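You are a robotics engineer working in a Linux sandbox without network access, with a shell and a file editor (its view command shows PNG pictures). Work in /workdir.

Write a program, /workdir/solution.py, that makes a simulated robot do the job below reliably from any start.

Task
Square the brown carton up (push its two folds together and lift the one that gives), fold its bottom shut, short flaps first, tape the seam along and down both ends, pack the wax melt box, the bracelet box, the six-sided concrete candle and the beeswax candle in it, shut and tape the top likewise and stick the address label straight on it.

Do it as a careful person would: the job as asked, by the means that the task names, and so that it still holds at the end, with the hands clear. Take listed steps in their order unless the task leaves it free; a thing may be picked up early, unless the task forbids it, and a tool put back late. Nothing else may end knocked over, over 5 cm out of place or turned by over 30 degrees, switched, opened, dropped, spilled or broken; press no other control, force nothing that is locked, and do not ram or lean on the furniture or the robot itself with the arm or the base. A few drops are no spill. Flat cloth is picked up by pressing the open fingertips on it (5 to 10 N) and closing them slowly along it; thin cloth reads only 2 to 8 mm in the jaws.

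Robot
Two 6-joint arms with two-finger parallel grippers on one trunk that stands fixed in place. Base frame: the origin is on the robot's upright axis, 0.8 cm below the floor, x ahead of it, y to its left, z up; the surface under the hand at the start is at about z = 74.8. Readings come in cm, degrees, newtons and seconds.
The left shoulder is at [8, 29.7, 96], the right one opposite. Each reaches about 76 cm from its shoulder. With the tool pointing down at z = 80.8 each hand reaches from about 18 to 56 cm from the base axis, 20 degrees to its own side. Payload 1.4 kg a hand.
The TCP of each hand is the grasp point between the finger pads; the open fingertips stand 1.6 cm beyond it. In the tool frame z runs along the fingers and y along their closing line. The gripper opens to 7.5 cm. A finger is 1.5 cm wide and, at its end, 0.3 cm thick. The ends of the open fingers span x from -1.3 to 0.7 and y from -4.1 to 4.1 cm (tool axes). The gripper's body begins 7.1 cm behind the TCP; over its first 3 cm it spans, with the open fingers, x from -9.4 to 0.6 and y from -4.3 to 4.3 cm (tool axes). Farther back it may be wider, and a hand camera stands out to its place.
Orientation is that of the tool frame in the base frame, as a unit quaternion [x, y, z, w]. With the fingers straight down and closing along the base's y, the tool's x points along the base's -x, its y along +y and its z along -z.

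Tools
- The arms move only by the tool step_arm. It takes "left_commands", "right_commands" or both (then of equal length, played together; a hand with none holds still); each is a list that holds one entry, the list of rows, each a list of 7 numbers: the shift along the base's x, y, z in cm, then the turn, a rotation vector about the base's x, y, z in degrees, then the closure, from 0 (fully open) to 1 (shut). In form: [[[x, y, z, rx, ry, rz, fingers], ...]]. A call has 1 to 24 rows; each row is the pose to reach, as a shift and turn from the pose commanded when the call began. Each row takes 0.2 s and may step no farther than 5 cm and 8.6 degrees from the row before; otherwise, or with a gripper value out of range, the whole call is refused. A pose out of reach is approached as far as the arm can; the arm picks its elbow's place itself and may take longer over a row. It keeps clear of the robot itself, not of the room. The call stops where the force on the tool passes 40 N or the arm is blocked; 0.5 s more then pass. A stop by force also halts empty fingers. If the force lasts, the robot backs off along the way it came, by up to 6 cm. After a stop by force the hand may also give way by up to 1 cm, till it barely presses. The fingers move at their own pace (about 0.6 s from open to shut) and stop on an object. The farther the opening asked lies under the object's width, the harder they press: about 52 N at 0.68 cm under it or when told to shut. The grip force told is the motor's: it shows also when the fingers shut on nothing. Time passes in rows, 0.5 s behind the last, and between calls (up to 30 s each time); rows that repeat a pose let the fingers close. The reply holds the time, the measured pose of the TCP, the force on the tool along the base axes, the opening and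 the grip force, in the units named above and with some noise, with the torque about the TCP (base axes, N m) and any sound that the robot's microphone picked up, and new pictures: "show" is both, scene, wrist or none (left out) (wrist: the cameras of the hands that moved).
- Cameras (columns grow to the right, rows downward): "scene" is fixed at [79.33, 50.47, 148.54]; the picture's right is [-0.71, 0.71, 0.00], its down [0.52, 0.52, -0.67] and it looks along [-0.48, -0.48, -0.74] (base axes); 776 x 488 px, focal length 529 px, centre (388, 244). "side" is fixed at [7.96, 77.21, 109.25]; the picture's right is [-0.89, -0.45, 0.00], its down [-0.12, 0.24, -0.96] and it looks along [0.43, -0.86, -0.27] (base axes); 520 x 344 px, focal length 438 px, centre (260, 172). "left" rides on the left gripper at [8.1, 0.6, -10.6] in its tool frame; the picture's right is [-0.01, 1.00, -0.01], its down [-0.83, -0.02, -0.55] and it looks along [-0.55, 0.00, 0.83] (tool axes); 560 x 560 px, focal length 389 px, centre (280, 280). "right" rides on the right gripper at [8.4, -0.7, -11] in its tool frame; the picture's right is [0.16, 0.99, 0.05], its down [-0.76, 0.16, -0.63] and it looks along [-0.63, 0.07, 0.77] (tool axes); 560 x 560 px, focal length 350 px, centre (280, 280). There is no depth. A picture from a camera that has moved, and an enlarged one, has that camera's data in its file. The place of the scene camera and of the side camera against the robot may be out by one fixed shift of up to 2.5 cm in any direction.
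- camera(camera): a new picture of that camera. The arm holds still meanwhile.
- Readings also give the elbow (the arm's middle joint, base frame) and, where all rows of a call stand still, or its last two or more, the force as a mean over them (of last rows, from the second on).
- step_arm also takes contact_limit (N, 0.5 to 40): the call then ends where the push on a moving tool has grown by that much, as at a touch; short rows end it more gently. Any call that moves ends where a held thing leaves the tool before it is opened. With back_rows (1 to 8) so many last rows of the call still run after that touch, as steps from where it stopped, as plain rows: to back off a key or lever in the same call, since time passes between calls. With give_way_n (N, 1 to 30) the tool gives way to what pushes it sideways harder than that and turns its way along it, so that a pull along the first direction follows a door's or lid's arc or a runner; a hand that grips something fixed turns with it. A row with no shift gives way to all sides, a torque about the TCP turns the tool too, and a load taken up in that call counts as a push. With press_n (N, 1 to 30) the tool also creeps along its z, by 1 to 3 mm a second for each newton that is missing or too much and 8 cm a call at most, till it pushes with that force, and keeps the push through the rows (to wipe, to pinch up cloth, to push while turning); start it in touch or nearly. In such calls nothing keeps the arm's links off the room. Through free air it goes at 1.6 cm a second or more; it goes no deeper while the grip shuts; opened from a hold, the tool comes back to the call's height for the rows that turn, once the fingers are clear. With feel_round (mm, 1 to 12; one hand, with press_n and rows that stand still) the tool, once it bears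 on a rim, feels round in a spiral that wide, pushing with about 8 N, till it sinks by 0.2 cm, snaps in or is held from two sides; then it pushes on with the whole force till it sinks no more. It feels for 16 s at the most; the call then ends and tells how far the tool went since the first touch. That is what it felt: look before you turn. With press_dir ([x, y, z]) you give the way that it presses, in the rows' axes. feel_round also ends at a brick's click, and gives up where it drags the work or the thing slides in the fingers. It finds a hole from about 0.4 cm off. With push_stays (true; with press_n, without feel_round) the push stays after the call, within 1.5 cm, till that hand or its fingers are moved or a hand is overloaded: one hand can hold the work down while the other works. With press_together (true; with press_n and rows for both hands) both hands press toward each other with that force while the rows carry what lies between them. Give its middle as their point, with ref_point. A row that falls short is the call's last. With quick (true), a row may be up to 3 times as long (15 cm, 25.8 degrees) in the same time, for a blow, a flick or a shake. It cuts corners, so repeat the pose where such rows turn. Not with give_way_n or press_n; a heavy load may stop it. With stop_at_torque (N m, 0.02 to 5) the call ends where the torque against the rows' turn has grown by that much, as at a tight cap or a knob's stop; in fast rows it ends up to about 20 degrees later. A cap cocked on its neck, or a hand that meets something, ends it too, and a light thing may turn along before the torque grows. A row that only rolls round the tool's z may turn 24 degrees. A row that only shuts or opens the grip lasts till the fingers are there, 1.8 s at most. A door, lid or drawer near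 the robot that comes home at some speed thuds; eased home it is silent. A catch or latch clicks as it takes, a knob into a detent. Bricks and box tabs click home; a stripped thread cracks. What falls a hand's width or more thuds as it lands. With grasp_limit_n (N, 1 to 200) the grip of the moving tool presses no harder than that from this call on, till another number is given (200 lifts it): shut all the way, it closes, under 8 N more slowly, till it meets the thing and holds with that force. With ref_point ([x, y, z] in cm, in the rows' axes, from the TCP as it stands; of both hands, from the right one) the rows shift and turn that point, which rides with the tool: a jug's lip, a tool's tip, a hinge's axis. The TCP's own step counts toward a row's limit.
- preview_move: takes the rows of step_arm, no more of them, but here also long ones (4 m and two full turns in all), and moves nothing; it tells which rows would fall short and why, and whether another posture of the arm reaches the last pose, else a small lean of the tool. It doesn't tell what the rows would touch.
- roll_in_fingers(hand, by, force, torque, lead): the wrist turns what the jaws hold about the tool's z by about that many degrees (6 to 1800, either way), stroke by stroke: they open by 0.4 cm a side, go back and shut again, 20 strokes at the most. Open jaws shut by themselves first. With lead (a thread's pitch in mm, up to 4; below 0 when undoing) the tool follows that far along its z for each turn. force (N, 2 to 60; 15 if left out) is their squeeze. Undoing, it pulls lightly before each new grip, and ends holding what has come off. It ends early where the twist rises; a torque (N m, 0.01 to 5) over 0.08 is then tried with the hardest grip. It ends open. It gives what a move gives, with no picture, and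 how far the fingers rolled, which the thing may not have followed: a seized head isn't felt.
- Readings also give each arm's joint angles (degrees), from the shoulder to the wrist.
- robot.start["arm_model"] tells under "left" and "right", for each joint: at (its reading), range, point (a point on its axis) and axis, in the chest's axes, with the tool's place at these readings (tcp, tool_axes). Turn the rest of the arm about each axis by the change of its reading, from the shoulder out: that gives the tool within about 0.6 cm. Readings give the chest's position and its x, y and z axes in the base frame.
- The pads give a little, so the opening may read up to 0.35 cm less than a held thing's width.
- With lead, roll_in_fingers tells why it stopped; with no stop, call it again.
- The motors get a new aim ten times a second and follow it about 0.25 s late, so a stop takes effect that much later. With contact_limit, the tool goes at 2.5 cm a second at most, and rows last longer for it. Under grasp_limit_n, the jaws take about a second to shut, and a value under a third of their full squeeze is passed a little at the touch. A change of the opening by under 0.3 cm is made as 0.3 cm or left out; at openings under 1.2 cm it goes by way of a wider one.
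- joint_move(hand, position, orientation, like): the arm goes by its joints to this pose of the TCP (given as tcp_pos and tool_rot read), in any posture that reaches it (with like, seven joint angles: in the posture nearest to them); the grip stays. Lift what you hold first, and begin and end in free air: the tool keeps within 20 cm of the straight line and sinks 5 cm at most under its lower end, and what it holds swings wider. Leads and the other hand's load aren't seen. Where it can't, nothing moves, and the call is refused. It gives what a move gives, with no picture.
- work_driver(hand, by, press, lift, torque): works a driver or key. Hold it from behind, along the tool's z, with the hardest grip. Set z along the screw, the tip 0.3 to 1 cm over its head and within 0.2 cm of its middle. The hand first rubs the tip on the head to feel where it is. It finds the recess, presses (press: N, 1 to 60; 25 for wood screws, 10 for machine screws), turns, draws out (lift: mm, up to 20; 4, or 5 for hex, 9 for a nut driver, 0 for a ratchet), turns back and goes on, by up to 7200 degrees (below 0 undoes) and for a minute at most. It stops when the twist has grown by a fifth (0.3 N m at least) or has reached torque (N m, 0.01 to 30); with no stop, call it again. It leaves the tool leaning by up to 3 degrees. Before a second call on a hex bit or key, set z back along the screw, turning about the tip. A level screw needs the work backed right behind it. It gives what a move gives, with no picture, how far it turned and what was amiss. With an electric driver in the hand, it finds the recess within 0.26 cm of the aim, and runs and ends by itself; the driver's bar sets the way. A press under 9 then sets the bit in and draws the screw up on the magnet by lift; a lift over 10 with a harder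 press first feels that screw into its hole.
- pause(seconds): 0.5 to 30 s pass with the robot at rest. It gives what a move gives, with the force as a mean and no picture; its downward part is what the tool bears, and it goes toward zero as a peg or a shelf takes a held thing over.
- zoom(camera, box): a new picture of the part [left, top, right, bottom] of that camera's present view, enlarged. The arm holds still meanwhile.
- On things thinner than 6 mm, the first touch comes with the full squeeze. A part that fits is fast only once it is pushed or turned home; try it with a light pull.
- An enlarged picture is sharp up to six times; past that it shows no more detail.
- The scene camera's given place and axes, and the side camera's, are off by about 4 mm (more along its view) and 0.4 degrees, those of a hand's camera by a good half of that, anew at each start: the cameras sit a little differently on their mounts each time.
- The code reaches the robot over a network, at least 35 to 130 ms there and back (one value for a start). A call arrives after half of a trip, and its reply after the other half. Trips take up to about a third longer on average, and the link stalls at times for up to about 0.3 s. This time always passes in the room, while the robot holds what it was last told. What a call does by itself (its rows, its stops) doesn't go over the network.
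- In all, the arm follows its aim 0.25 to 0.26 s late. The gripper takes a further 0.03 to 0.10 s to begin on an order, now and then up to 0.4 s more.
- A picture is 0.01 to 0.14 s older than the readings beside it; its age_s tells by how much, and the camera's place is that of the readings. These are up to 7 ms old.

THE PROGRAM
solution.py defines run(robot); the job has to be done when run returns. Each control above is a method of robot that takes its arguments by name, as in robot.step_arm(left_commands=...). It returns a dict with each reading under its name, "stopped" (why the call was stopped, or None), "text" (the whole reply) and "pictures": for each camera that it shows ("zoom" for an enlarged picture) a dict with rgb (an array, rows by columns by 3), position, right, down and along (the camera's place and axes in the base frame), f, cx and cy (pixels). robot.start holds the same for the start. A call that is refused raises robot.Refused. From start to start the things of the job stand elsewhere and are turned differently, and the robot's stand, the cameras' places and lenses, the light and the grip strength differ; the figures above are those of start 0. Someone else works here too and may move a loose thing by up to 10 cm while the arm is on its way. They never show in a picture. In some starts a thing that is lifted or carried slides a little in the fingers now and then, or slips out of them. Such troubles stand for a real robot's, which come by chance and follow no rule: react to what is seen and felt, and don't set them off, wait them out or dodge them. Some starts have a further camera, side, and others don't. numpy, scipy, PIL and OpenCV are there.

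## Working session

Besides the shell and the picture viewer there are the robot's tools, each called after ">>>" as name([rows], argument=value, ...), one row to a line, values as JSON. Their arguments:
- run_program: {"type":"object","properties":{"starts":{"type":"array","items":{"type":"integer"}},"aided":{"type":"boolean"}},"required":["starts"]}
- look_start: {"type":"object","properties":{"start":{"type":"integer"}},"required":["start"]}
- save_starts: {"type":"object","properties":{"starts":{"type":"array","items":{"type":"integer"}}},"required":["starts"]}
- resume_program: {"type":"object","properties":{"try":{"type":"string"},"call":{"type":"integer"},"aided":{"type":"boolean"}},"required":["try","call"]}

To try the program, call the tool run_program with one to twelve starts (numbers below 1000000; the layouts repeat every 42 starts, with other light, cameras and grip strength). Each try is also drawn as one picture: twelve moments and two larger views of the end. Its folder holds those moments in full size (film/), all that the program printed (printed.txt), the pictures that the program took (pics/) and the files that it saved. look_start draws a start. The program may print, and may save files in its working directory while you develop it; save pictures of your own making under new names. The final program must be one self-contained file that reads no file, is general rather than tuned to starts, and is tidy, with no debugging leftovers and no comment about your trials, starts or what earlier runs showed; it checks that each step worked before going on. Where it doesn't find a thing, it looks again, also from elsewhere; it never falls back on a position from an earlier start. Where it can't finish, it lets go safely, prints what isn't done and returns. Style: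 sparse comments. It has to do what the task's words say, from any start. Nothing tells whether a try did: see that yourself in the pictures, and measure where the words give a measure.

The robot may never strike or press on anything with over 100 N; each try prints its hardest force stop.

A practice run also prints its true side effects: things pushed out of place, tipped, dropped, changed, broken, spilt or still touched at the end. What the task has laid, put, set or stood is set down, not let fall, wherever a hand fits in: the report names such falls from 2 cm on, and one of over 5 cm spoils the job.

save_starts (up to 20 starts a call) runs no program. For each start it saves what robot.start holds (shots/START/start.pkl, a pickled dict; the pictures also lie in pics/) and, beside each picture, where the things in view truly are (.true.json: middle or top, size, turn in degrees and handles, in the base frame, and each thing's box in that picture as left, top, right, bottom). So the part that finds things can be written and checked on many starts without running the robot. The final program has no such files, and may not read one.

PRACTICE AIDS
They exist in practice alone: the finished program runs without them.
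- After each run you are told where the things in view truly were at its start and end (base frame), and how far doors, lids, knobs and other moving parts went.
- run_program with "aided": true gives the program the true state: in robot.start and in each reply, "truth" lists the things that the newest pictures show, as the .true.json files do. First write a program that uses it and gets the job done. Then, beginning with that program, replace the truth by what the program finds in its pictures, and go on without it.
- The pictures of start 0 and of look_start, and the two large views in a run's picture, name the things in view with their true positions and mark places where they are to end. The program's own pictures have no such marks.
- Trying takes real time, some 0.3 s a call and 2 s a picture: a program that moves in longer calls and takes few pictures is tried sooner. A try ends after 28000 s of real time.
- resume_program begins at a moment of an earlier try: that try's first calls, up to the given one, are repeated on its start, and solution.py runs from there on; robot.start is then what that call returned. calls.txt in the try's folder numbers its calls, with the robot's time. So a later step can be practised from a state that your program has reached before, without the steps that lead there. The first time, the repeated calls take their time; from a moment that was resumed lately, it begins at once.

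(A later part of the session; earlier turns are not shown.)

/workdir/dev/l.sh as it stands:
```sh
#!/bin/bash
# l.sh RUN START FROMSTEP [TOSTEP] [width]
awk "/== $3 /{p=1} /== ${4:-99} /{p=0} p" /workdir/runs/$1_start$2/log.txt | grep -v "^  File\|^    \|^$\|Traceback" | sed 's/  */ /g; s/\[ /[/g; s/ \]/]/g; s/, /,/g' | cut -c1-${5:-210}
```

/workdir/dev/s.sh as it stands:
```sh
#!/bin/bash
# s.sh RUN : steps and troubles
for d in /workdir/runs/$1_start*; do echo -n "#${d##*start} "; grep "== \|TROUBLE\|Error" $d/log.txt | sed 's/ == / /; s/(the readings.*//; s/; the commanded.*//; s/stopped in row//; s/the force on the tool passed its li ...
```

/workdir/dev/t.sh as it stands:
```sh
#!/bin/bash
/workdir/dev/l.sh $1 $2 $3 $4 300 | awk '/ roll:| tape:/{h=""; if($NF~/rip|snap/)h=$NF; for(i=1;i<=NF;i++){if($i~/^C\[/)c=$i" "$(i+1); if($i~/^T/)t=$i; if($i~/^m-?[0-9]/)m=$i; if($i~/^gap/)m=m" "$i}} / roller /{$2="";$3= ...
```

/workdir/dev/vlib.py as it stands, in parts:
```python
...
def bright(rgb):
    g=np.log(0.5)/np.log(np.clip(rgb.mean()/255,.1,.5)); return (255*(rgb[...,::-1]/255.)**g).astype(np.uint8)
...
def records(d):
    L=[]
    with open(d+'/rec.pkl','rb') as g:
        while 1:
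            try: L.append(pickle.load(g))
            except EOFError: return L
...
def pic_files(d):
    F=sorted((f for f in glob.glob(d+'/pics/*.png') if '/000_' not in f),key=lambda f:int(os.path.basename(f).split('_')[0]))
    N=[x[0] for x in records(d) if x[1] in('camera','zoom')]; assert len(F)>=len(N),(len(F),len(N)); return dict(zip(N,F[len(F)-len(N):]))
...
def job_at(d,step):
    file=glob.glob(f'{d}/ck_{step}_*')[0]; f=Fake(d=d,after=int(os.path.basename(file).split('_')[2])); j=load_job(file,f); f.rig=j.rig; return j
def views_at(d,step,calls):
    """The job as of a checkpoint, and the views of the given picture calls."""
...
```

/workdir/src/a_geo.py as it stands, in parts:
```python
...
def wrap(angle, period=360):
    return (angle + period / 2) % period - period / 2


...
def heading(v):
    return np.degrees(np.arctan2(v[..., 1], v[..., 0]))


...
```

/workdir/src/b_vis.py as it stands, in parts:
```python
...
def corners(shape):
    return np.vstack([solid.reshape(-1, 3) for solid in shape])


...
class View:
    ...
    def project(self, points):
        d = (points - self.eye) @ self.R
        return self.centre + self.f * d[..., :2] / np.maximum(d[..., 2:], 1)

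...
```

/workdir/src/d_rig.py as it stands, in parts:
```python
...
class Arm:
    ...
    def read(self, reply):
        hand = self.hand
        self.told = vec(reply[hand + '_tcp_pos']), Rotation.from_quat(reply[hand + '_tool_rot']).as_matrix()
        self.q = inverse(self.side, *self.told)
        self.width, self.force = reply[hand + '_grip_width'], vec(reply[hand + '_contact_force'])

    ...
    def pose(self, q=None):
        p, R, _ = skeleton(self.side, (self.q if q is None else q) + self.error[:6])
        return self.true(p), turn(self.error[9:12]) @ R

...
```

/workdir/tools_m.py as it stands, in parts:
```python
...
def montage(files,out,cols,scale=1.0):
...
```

```bash
cd /workdir && dev/s.sh 072; dev/t.sh 072 12 12 13 | tail -13; dev/l.sh 072 12 13 99 150 | grep -v "look:\|stand_by" | sed 's/ t90 w.*//'
```

```text
#12 11:420@827s 12:464@934s 13:515@1035s 
494   [-9.9 -0.3 -0.2] 32 true [-9.1 -1.1 0.9] 29 0 90 f [-6 -2 -4] [-0.6 -0.5 -0.9] m21 C[42.8,4.9,79.5] y37 T90,90,90,90 rip
495   [-9.9 -0.1 -0.1] 31 true [-9.3 -0.9 0.8] 29 0 90 f [0 0 -7] [-0.6 -0.4 -0.8] m19 C[42.8,4.9,79.5] y37 T90,90,90,90 
497   [-12.1 0.4 -0.7] 33 true [-11.7 -0.4 0.1] 31 1 91 f [1 0 -6] [-0.6 -0.7 -0.8] m18 C[42.8,4.9,79.5] y37 T90,90,90,90 
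498   [-14.1 -0.6 -1.9] 34 true [-13.8 -1.1 -1.4] 33 0 88 f [1 2 0] [-0.6 -0.3 -0.8] m12 C[42.8,4.9,79.5] y37 T90,90,90,90 
499   [-13.2 -0.4 -1.8] 31 true [-13. -1. -1.3] 30 0 88 f [3 2 0] [-0.6 -0.1 -0.8] m14 C[42.8,4.9,79.5] y37 T90,90,90,90 
500   [-12.1 -0.5 -1.7] 29 true [-12.1 -1. -1.4] 29 0 88 f [7 2 -1] [-0.3 0.2 -0.8] m10 C[42.8,4.9,79.5] y37 T90,90,90,90 
501   [-12. -0.3 -3.6] 30 true [-12.1 -0.8 -3.5] 30 -1 88 f [9 2 -3] [-0.2 0.4 -0.8] m9 C[42.8,4.9,79.5] y37 T90,90,90,90 rip
502   [-12.1 -0. -6.3] 30 true [-12.3 -0.7 -6.2] 31 -1 88 f [10 2 -4] [-0.3 0.4 -0.8] m10 C[42.8,4.9,79.5] y37 T90,90,90,90 rip,snap,rip
503   [-11.8 -0. -6.2] 40 true [-12.1 -0.6 -6.2] 41 -1 89 f [9 2 -3] [-0.3 0.4 -0.8] m14 C[42.8,4.9,79.5] y37 T90,90,90,90 
504   [-11.7 -0. -6.] 50 true [-12.3 -0.5 -5.9] 52 -2 88 f [9 2 -4] [-0.3 0.4 -0.8] m20 C[42.9,4.9,79.5] y37 T90,90,90,90 snap
505   [-12.1 0.1 -5.9] 58 true [-12.7 -0.4 -5.7] 59 -3 88 f [7 2 -5] [-0.3 0.4 -0.8] m26 C[42.9,4.9,79.5] y37 T90,90,90,90 
506   [-15.8 -0.3 -6.2] 52 true [-15.8 -0.7 -6.] 53 -3 87 f [1 1 0] [-0.3 0.6 -0.8] m21 C[42.9,4.9,79.5] y37 T90,90,90,90 
511 1028s inhand tape gun 0.62 [-0.8 0.3 0.3 -0.1 0.4 2.2] ERR[0.1 0. -0.2] -15
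515 1035s == 13 label
518 1036s watch 0.5 [47.8 -1.6 73.8 36.6 89.5 61.6 114.8 83.8 39.2 90.] ERR[0.4 -0.3 -0.1] -0 C[42.9,4.9,79.5] y37
520 1040s see label 0.67 [51.18 -37.41 81.25 -7.16] ERR[-0.1 -0.6 -0.3] -1
520 1040s label 0.15141047161148938 45.0 12.0 1.0 [13. 10. 10. 15. 11.] [4. 4. 4. 0.37 3.26]
521 1044s label:1931 R[43.5 -40.8 81.6] F[-1 -1 4] w1.97 m9 C[42.9,4.9,79.5] y37
522 1046s label:1933 R[46.4 -38.1 81.] F[-3 0 3] w1.97 m13 C[42.9,4.9,79.5] y37
523 1048s label:1934 R[46.4 -38.1 81.5] F[-2 2 3] w0.07 m13 C[42.9,4.9,79.5] y37
524 1049s label:1935 R[45.8 -38.9 82.9] F[3 0 -5] w0.04 m12 C[42.9,4.9,79.5] y37
525 1052s label:1936 R[44.3 -40.2 89.2] F[1 1 -4] w0.04 m10 C[42.9,4.9,79.5] y37
526 1055s label:1939 R[45.9 -8.4 92.7] F[-6 0 2] w0.04 m10 C[42.9,4.9,79.5] y37
527 1058s label:1941 R[46. -8.4 87.3] F[0 -1 4] w0.04 m15 C[42.9,4.9,79.5] y37
527 1058s press 1.6405185104489597 40.0 -110.0 40.0 [27. 39. 42.]
528 1060s label:1943 L[51.1 -2.5 90.] F[-11 5 -1] w0.00 m27 C[42.9,4.9,79.5] y37
530 1066s label:1944 L[48.6 -4.5 86.7] F[10 -4 1] w0.00 m32 gap2.3 C[42.9,4.9,79.5] y37
531 1069s label:1946 L[48.5 -4.4 84.8] F[-3 8 22] w0.00 m42 R[46.1 -8.5 87.2] F[2 0 2] w1.13 m15 C[42.9,4.9,79.5] y37
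532 1072s label:1947 R[45.3 -15.1 88.3] F[1 1 -5] w1.13 m11 C[42.9,4.9,79.5] y37
534 1080s label:1948 L[45.9 -6.9 89.6] F[0 -1 -3] w0.00 m39 C[42.8,4.9,79.5] y37
538 1085s watch 0.51 [47.9 -1.3 73.8 36.1 90.3 61.7 111. 86.1 39.9 90.] ERR[0.6 -0. -0.1] -1 C[42.8,4.9,79.5] y37
```

View /workdir/runs/072_start12/film.png

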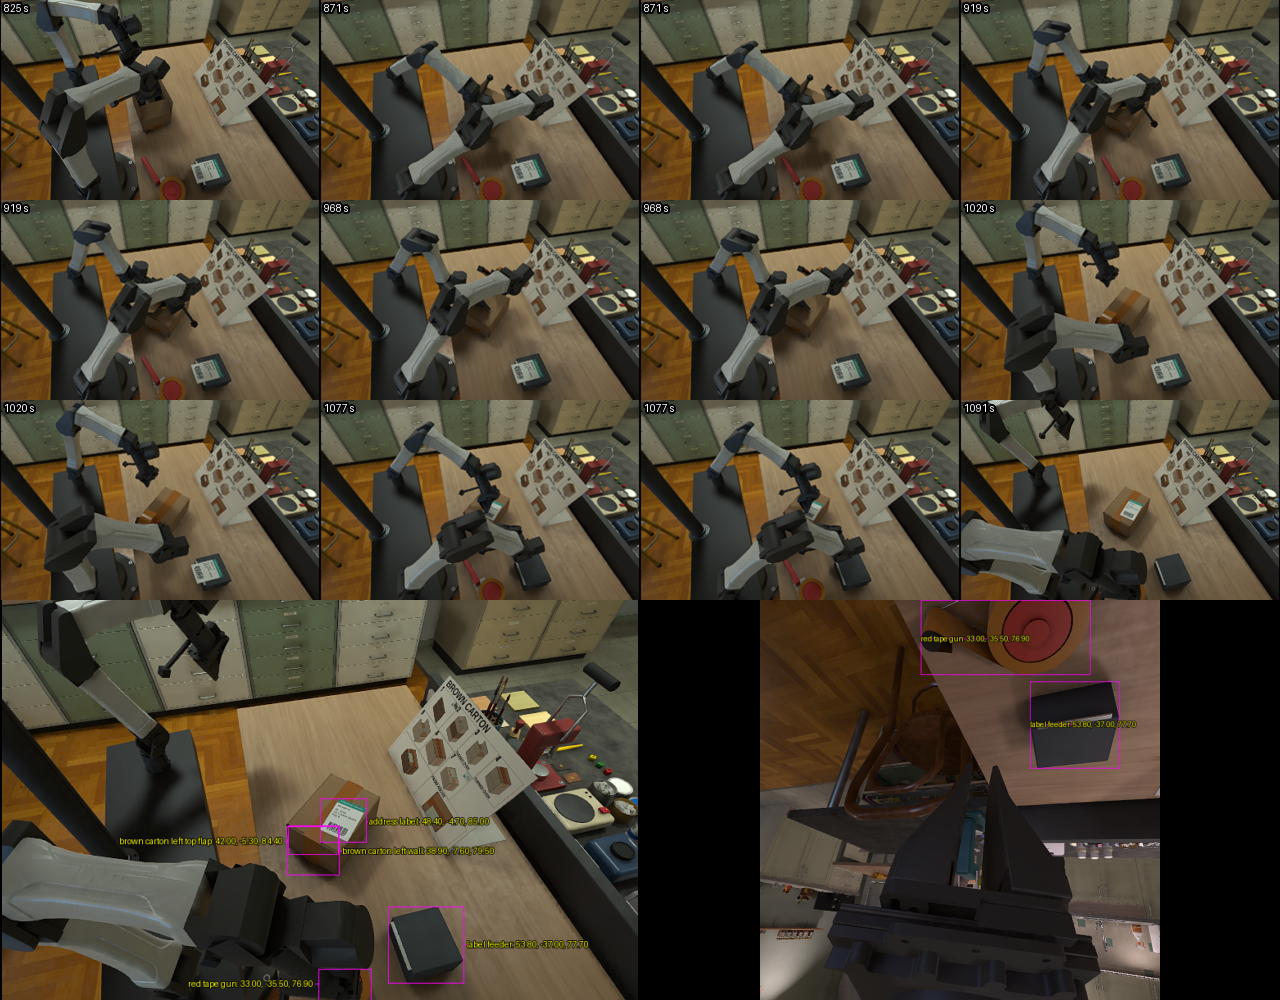

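```bash
cd /workdir; cp -r src /tmp/src_072; ls runs/072_start12/pics/*.png | tail -9; cat tools_m.py; cat > /tmp/a.py <<'EOF'
exec(open('/workdir/dev/vlib.py').read())
d='/workdir/runs/072_start12'
P=pic_files(d); N=[n for n in P if n>505]; print(N)
j,V=views_at(d,13,[n for n in N if n>515])
ims=[]
for v in V:
    u=v.project(corners(j.carton.shape)); c=(u.min(0)+u.max(0))/2; r=(u.max(0)-u.min(0)).max()/2+10; k=300/r
    ims.append(cv2.warpAffine(bright(v.rgb),np.array([[k,0,300-k*c[0]],[0,k,300-k*c[1]]]),(600,600),flags=cv2.INTER_CUBIC))
montage([ims[i] for i in (0,1,3,4)],'/workdir/view/a.png',2,1)
EOF
python3 /tmp/a.py
```

```text
runs/072_start12/pics/528_right.png
runs/072_start12/pics/529_zoom.png
runs/072_start12/pics/565_right.png
runs/072_start12/pics/566_zoom.png
runs/072_start12/pics/572_left.png
runs/072_start12/pics/573_zoom.png
runs/072_start12/pics/575_right.png
runs/072_start12/pics/593_left.png
runs/072_start12/pics/594_zoom.png
import sys,cv2,numpy as np
def montage(files,out,cols,scale=1.0):
    ims=[cv2.imread(f) if isinstance(f,str) else f for f in files]
    ims=[i for i in ims if i is not None]
    h=max(i.shape[0] for i in ims); w=max(i.shape[1] for i in ims)
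    rows=(len(ims)+cols-1)//cols
    M=np.zeros((rows*h,cols*w,3),np.uint8)
    for k,i in enumerate(ims):
        M[k//cols*h:k//cols*h+i.shape[0],k%cols*w:k%cols*w+i.shape[1]]=i
    if scale!=1: M=cv2.resize(M,None,fx=scale,fy=scale,interpolation=cv2.INTER_AREA)
    cv2.imwrite(out,M)
if __name__=='__main__':
    montage(sys.argv[4:],sys.argv[1],int(sys.argv[2]),float(sys.argv[3]))
[510, 511, 517, 518, 520, 537, 538]
```

View /workdir/view/a.png

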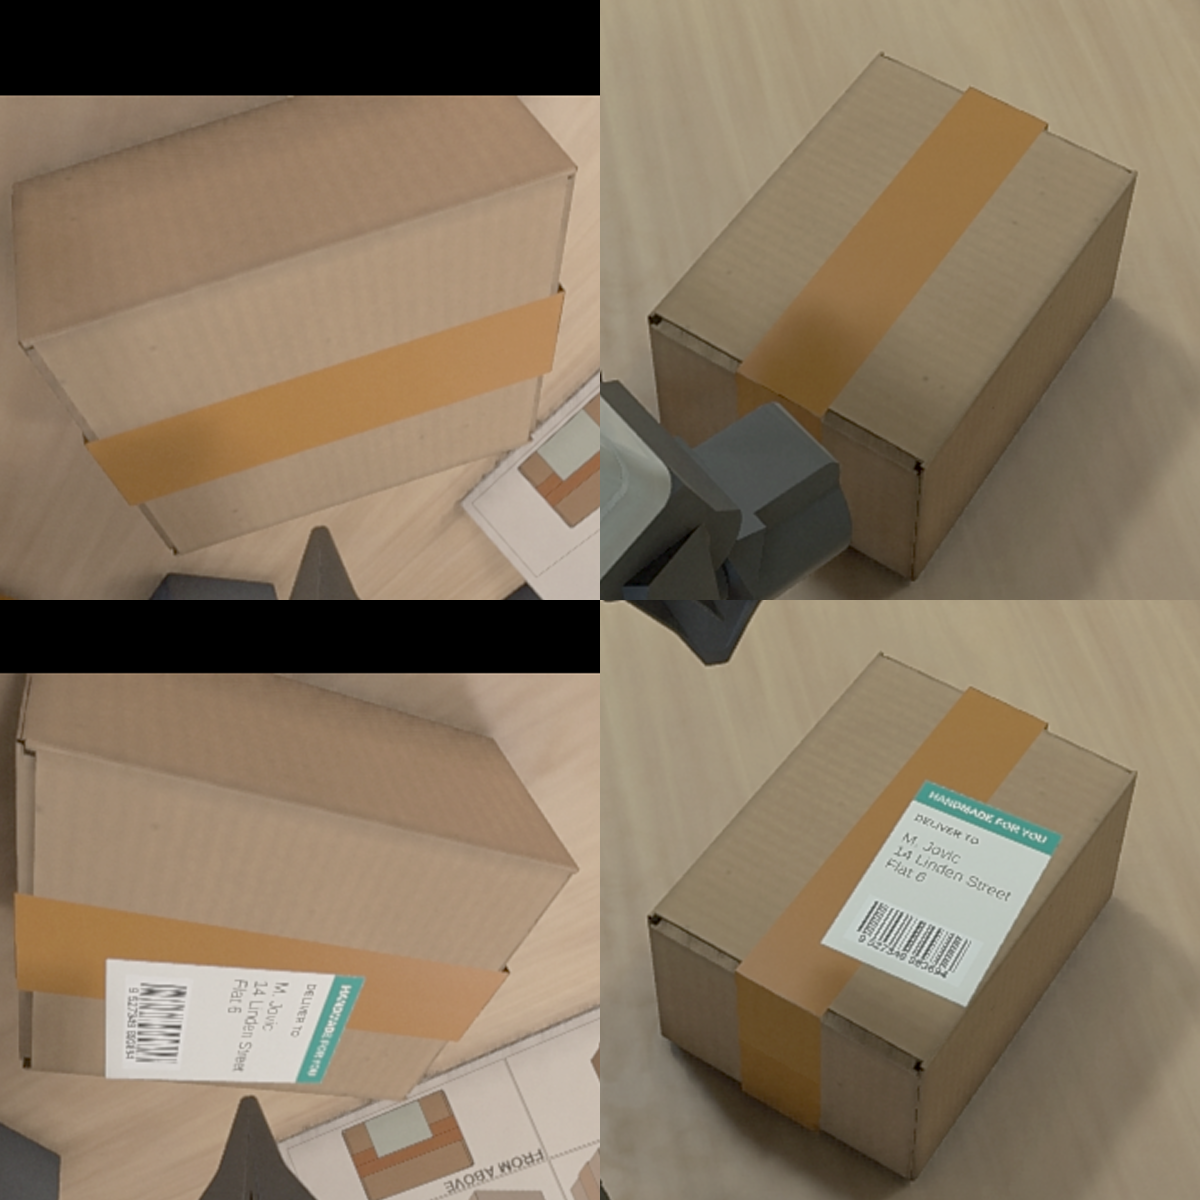

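```bash
cd /workdir && ls view | head -50; ls runs/002*/pics runs/003*/pics 2>/dev/null | head -40
```

```text
a.png
b.png
runs/003_start8/pics:
001_zoom.png
005_zoom.png
006_zoom.png
```

```bash
cd /workdir && python3 tools_m.py view/a.png 2 1 runs/003_start8/pics/*_zoom.png
```

```text
(no output)
```

View /workdir/view/a.png

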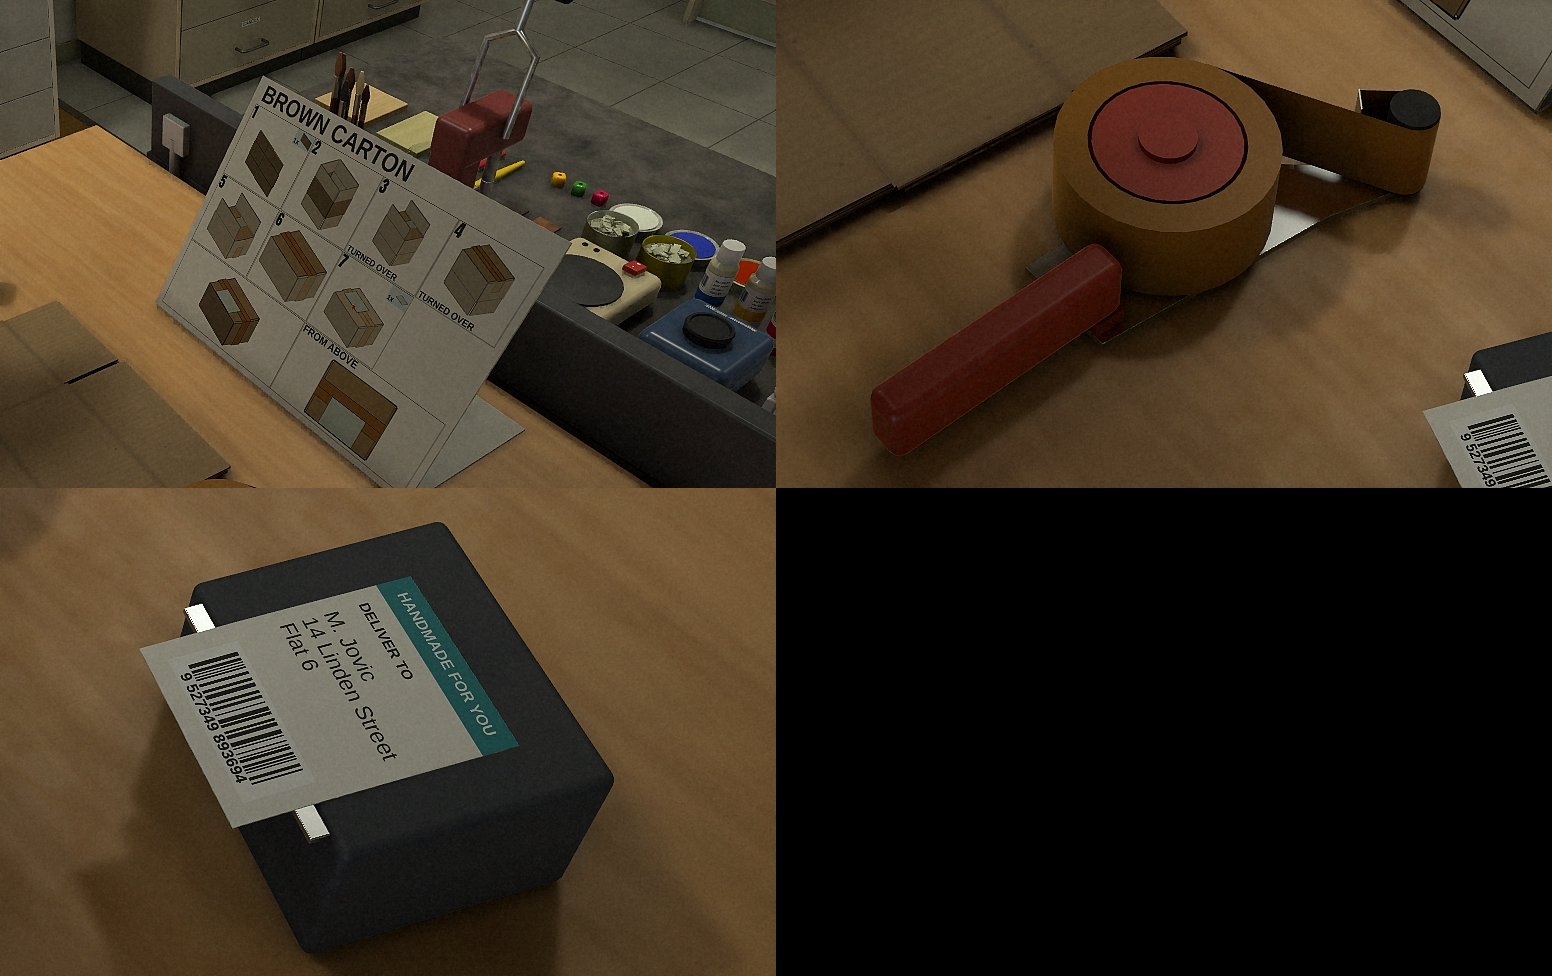

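```bash
cd /workdir && cat > dev/lab.py <<'EOF'
exec(open('/workdir/dev/vlib.py').read())
for d in sorted(glob.glob(f'/workdir/runs/{sys.argv[1]}*')):
    c=glob.glob(d+'/ck_13_*')
    if not c: continue
    j=job_at(d,13); n0=int(c[0].split('/')[-1].split('_')[2]); print(d); last=None
    for n,tool,k,x in records(d):
        T={t['name']:t for t in x.get('truth',[])}
        if 'brown carton' in T: C=T['brown carton']
        if n<=n0 or 'address label' not in T or tool!='step_arm': continue
        L=T['address label']; j.right.read(x); p,R=j.right.pose()
        s=(L['centre'],L['yaw'],L['tilt'])
        if s!=last: print(n,*s,'carton',C['yaw'],'off %.1f'%wrap(L['yaw']-C['yaw'],90),'tool %.1f'%heading(R[:,2]),'rel %.1f'%wrap(heading(R[:,2])-L['yaw']-90),((L['centre']-p)@R).round(1),L['size'])
        last=s
EOF
python3 dev/lab.py 072
```

```text
/workdir/runs/072_start12
516 [51.3, -36.8, 81.5] -96.0 0 carton 37.0 off -43.0 tool -77.6 rel -71.6 [-7.9 19.9  7.4] [7.6, 11.4, 0.0]
523 [51.3, -36.8, 81.9] -96.0 0 carton 37.0 off -43.0 tool 38.7 rel 44.7 [-2.   1.2  6.1] [7.6, 11.4, 0.0]
524 [50.6, -37.4, 82.6] -96.0 11 carton 37.0 off -43.0 tool 37.7 rel 43.7 [-1.7  0.7  6.3] [7.6, 11.4, 0.0]
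525 [48.7, -39.0, 87.4] -96.0 26 carton 37.0 off -43.0 tool 37.4 rel 43.4 [-1.7 -0.9  6.1] [7.6, 11.4, 0.0]
526 [48.1, -4.6, 90.7] -51.0 31 carton 37.0 off 2.0 tool 83.0 rel 44.0 [-1.7 -0.7  6.1] [7.6, 11.4, 0.0]
527 [48.5, -4.2, 86.6] -51.0 17 carton 37.0 off 2.0 tool 83.1 rel 44.1 [-2.   0.7  6.1] [7.6, 11.4, 0.0]
530 [48.5, -4.2, 86.6] -51.0 18 carton 37.0 off 2.0 tool 83.1 rel 44.1 [-1.9  0.7  6.2] [7.6, 11.4, 0.0]
531 [48.8, -4.3, 86.5] -48.0 4 carton 37.0 off 5.0 tool 82.7 rel 40.7 [-2.1  0.7  6.1] [7.6, 11.4, 0.0]
532 [48.4, -4.7, 85.4] -48.0 4 carton 37.0 off 5.0 tool 82.5 rel 40.5 [-1.7  0.5 12.7] [7.6, 11.4, 0.0]
533 [48.4, -4.7, 85.0] -48.0 0 carton 37.0 off 5.0 tool 82.6 rel 40.6 [-1.8  0.1 12.8] [7.6, 11.4, 0.0]
```

```bash
cd /workdir && sed -n 1,273p src/b_vis.py | grep -v "^$" | sed -n 1,240p
```

```text
# ---------------------------------------------------------------- shapes
# A shape is a list of convex prisms, each given as its two rings of corners.
def prism(ring, rise):
    return np.stack([ring, ring + rise])
def block(corner, a, b, c):
    return prism(vec(corner, corner + a, corner + a + b, corner + b), c)
def cuboid(x0, x1, y0, y1, z0, z1):
    return block(vec(x0, y0, z0), (x1 - x0) * X, (y1 - y0) * Y, (z1 - z0) * Z)
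def column(x, y, radius, z0, z1, sides=20):
    return prism(vec(x, y, z0) + radius * toward(np.arange(sides) * 360 / sides), (z1 - z0) * Z)
def placed(shape, origin, R):
    return [solid @ R.T + origin for solid in shape]
def planes(solid):
    """Outward normals and offsets of the side faces, then of both ends."""
    low, high = solid
    sides = np.roll(low, -1, 0) - low
    end = np.cross(sides[0], sides[1])
    normals = unit(np.vstack([np.cross(sides, high - low), end, end]))
    anchors = np.vstack([low, low[0], high[0]])
    normals *= np.sign(dot(normals, anchors - solid.mean((0, 1))))[:, None]
    return normals, dot(normals, anchors)
def hidden(points, eye, shape):
    rays = eye - points
    covered = np.zeros(len(points), bool)
    for solid in shape:
        normals, offsets = planes(solid)
        rate = rays @ normals.T + 1e-12
        t = (offsets - .02 - points @ normals.T) / rate
        covered |= np.where(rate < 0, t, 0).max(1) < np.where(rate > 0, t, 1).min(1)
    return covered
def clearance(centres, radii, shape, most=4.):
    """The gap between each set of spheres and a shape, as far as it is under the most."""
    gaps = np.full(centres.shape[:-1], most + 9)
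    for solid in shape:
        low, high = solid.min((0, 1)), solid.max((0, 1))
        near = (abs(centres - (low + high) / 2) - (high - low) / 2).max(-1) < radii + most
        if near.any():
            normals, offsets = planes(solid)
            beyond = centres[near] @ normals.T - offsets
            side, end = beyond[:, :-2].max(1), beyond[:, -2:].max(1)
            gaps[near] = np.minimum(gaps[near], np.where(np.minimum(side, end) > 0, np.hypot(side, end), beyond.max(1)))
    return np.minimum((gaps - radii).min(-1), most)
def corners(shape):
    return np.vstack([solid.reshape(-1, 3) for solid in shape])
def outline(shape, eye, spacing, screens=()):
    """Samples on the edges seen from the eye, as corner, corner and fraction between them."""
    pairs, base = [], 0
    for solid in shape:
        n = solid.shape[1]
        normals, offsets = planes(solid)
        seen = normals @ eye > offsets
        sides, before = seen[:n], np.roll(seen[:n], 1)
        k = base + np.arange(n)
        ring = np.c_[k, np.roll(k, -1)]
        pairs.append(ring[sides | seen[n + 1]] + n)
        if norm(solid[1, 0] - solid[0, 0]) > .1:
            pairs += [ring[sides | seen[n]], np.c_[k, k + n][sides ^ before if n > 8 else sides | before]]
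        base += 2 * n
    i, j = np.vstack(pairs).T
    V = corners(shape)
    counts = np.round(norm(V[i] - V[j], axis=1) / spacing + .1).astype(int)
    t = np.concatenate([(np.arange(n) + .5) / max(n, 1) for n in counts])[:, None]
    i, j = np.repeat(i, counts), np.repeat(j, counts)
    keep = ~hidden(V[i] + t * (V[j] - V[i]), eye, [*shape, *screens])
    return i[keep], j[keep], t[keep]
# ---------------------------------------------------------------- pictures
BINS = 16
Fit = namedtuple('Fit', 'evidence x places')
def edge_maps(rgb):
    """Strength (0 to 1) of straight edges at each pixel, for each direction."""
    r, g, b = cv2.split(cv2.GaussianBlur(np.log(rgb.astype(np.float32) + 12), (0, 0), .8))
    image = cv2.merge([(r + g + b) / 3, 1.5 * (r - g), g - b])
    dx, dy = (cv2.Sobel(image, -1, *order, scale=1 / 8) for order in ((1, 0), (0, 1)))
    v, u = np.mgrid[-5:6, -5:6]
    maps = []
    for angle in np.arange(BINS) * 180 / BINS:
        c, s = float(cos(angle)), float(sin(angle))
        line = np.maximum(0, 1 - abs(v * c - u * s)) * (abs(u * c + v * s) < 5.6)
        across = cv2.filter2D(dy * c - dx * s, -1, line / line.sum())
        sharp = across * (across - cv2.GaussianBlur(across, (0, 0), 2.5))
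        maps.append(cv2.transform(sharp, np.ones((1, 3), np.float32)))
    maps = np.maximum(maps, 0)
    grain = 8 * float(np.median(maps[:, ::8, ::8])) + 3e-5
    peak = cv2.dilate(maps.max(0), np.ones((3, 3)))
    return maps / (.93 * peak + .07 * cv2.dilate(peak, np.ones((9, 9))) + grain)
def twisted(place, twist):
    return place[0] + twist[:3], turn(twist[3:]) @ place[1]
class View:
    """A picture with its camera's place, which is uncertain by a twist (shift, turn) of the given spread."""
    def __init__(self, picture, place, spread, balls):
        self.rgb, self.f = picture['rgb'], picture['f']
        self.centre = vec(picture['cx'], picture['cy']) - .5
        self.spread, self.blurred = spread, {}
        self.put(place)
        free = np.zeros(self.rgb.shape[:2], np.uint8)
        free[3:-3, 3:-3] = 1
        for centres, radii in balls:
            for d, radius in zip((centres - self.eye) @ self.R, radii):
                if d[2] > radius / 2 + .5:
                    u, v = np.clip(self.centre + self.f * d[:2] / d[2], -9999, 9999).astype(int)
                    cv2.circle(free, (int(u), int(v)), int(self.f * radius / d[2]), 0, -1)
        self.free = free > 0
        self.edges = np.uint8(255 * edge_maps(self.rgb)) * free
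    def put(self, place):
        self.place = self.eye, self.R = place
    def twist(self, twist):
        self.eye, self.R = twisted(self.place, twist)
    def project(self, points):
        d = (points - self.eye) @ self.R
        return self.centre + self.f * d[..., :2] / np.maximum(d[..., 2:], 1)
    def ground(self, pixels, z):
        """Where the rays through the pixels meet the level z."""
        rays = (pixels - self.centre) / self.f @ self.R[:, :2].T + self.R[:, 2]
        return self.eye + rays * (z - self.eye[2]) / np.minimum(rays[..., 2:], -1e-3)
    def scale(self, point):
        return self.f / max(norm(point - self.eye), 1)
    def index(self, pixels):
        rows, columns = self.rgb.shape[:2]
        return (np.clip(pixels[..., 1] + .5, 0, rows - 1).astype(int),
                np.clip(pixels[..., 0] + .5, 0, columns - 1).astype(int))
    def strokes(self, points, directions):
        """Pixel, normal and direction bin of short pieces of edge."""
        pixels = self.project(points)
        angle = heading(self.project(points + .1 * unit(directions)) - pixels)
        return pixels, toward(angle + 90)[..., :2], np.round(angle * BINS / 180).astype(int) % BINS
    def samples(self, shape, screens=(), pixels=9):
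        spacing = max(pixels / self.scale(shape[0].mean((0, 1))), .4)
        return outline(shape, self.eye, spacing, screens)
    def rough_support(self, shape, shifts, step):
        """Tolerant edge evidence for the shape under each of many shifts."""
        V = corners(shape)
        if not self.free[self.index(self.project(V[::3] + shifts[::7, None]))].any():
            return np.zeros(len(shifts))
        i, j, t = self.samples(shape, pixels=14)
        points = V[i] + t * (V[j] - V[i])
        bins = self.strokes(points, V[j] - V[i])[2]
        cell = int(np.clip(step * self.scale(V.mean(0)) / 3 + 1, 2, 6))
        if cell not in self.blurred:
            size = (3 * cell - 1 | 1,) * 2
            maps = vec([cv2.blur(cv2.dilate(e, np.ones(size)), size)[::cell, ::cell] for e in self.edges]) / 255
            self.blurred[cell] = np.float16((maps - .7 * maps.mean(0) - .1) * self.free[::cell, ::cell])
        rows, columns = self.index(self.project(points + shifts[:, None]) + (cell - 1) / 2)
        return self.blurred[cell][bins, rows // cell, columns // cell].sum(1, float)
    def support(self, shape, screens=()):
        """Edge strength found on each visible piece of the shape's outline."""
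        i, j, t = self.samples(shape, screens)
        V = corners(shape)
        pixels, normals, bins = self.strokes(V[i] + t * (V[j] - V[i]), V[j] - V[i])
        near = pixels[:, None] + normals[:, None] * np.linspace(-1.2, 1.2, 3)[:, None]
        return self.edges[(bins[:, None], *self.index(near))].max(1, initial=0)[self.free[self.index(pixels)]] / 255
    def pulls(self, V, dV, samples, window):
        """Weighted equations that draw an outline to the edges within about window cm of it."""
        i, j, t = samples
        points = V[i] + t * (V[j] - V[i])
        pixels, normals, bins = self.strokes(points, V[j] - V[i])
        scale = self.scale(V.mean(0))
        width = max(window * scale, 1.3)
        steps = np.arange(-int(2.5 * width), int(2.5 * width) + 1)
        near = self.index(pixels[:, None] + normals[:, None] * steps[:, None])
        votes = (self.edges[(bins[:, None], *near)] / 255) ** 2 * np.exp(-.5 * (steps / width) ** 2)
        mass = votes.sum(1) + 1e-9
        offset = votes @ steps / mass
        weight = np.sqrt(mass / (mass + .4) * self.free[self.index(pixels)]) / np.hypot(.25 * scale, width)
        slope = np.stack([dot(self.project(points + .01 * e) - pixels, normals) * 100 for e in np.eye(3)], -1)
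        by_shape = dot(dV[:, i] + t * (dV[:, j] - dV[:, i]), slope).T
        by_twist = -np.c_[slope, np.radians(np.cross(points - self.eye, slope))]
        return by_shape * weight[:, None], by_twist * weight[:, None], offset * weight
def evidence(shape, views, screens=()):
    """Mean edge strength on the outline, drawn toward nothing where little of it is in view."""
    support = np.concatenate([view.support(shape, screens) for view in views])
    return support.sum() / (len(support) + 10)
def search(model, guess, reach, yaws, views, step=1., count=4):
    """The best few placements (x, y and yaw) of a model within reach of the guess."""
    tiles = np.ceil(np.broadcast_to(reach, 2) / 7).astype(int)
    half = reach / tiles
    shifts = vec([(x, y, 0) for x in np.arange(-half[0], half[0], step) for y in np.arange(-half[1], half[1], step)])
    found = []
    for tile in np.ndindex(*tiles):
        for yaw in yaws:
            x = vec(guess)
            x[:2] += (2 * vec(tile) + 1 - tiles) * half + step / 2
            x[3] += yaw
            shape = model(x)
            scores = sum(view.rough_support(shape, shifts, step) for view in views)
            x[:3] += shifts[scores.argmax()]
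            found.append((scores.max(), x))
    for view in views:
        view.blurred.clear()
    best = []
    for _, x in sorted(found, key=lambda item: -item[0]):
        if len(best) < count and all(norm(x[:2] - other[:2]) > 2 * step or abs(x[3] - other[3]) > 25 for other in best):
            best.append(x)
    return best
def fit(model, guess, spread, views, window=1., screens=(), slack=1.):
    """Refines a model's parameters together with the places of the cameras."""
    free = np.diag(vec(spread))[np.flatnonzero(spread)]
    n = len(free)
    state = np.zeros(n + 6 * len(views))
    for width in np.geomspace(window, .1, 5):
        x = guess + state[:n] @ free
        shape = model(x)
        V = corners(shape)
        dV = vec([100 * (corners(model(x + .01 * d)) - V) for d in free]).reshape(n, len(V), 3)
        samples = [view.samples(shape, screens) for view in views]
        for _ in range(3):
            H, g = np.eye(len(state)), -state
            for k, view in enumerate(views):
                by_shape, by_twist, offsets = view.pulls(V, dV, samples[k], width)
                J = np.zeros((len(offsets), len(state)))
                J[:, :n], J[:, n + 6 * k:n + 6 * k + 6] = by_shape, by_twist * view.spread * slack
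                H, g = H + J.T @ J, g + J.T @ offsets
            change = np.linalg.solve(H, g)
            state += change
            V = V + np.tensordot(change[:n], dV, 1)
            for view, twist in zip(views, state[n:].reshape(-1, 6)):
                view.twist(view.spread * slack * twist)
    x = guess + state[:n] @ free
    result = Fit(evidence(model(x), views, screens), x, [(view.eye, view.R) for view in views])
    for view in views:
        view.put(view.place)
    return result
def best_fit(model, guesses, spread, views, **options):
    return max((fit(model, x, spread, views, **options) for x in guesses), key=lambda found: found.evidence)
```

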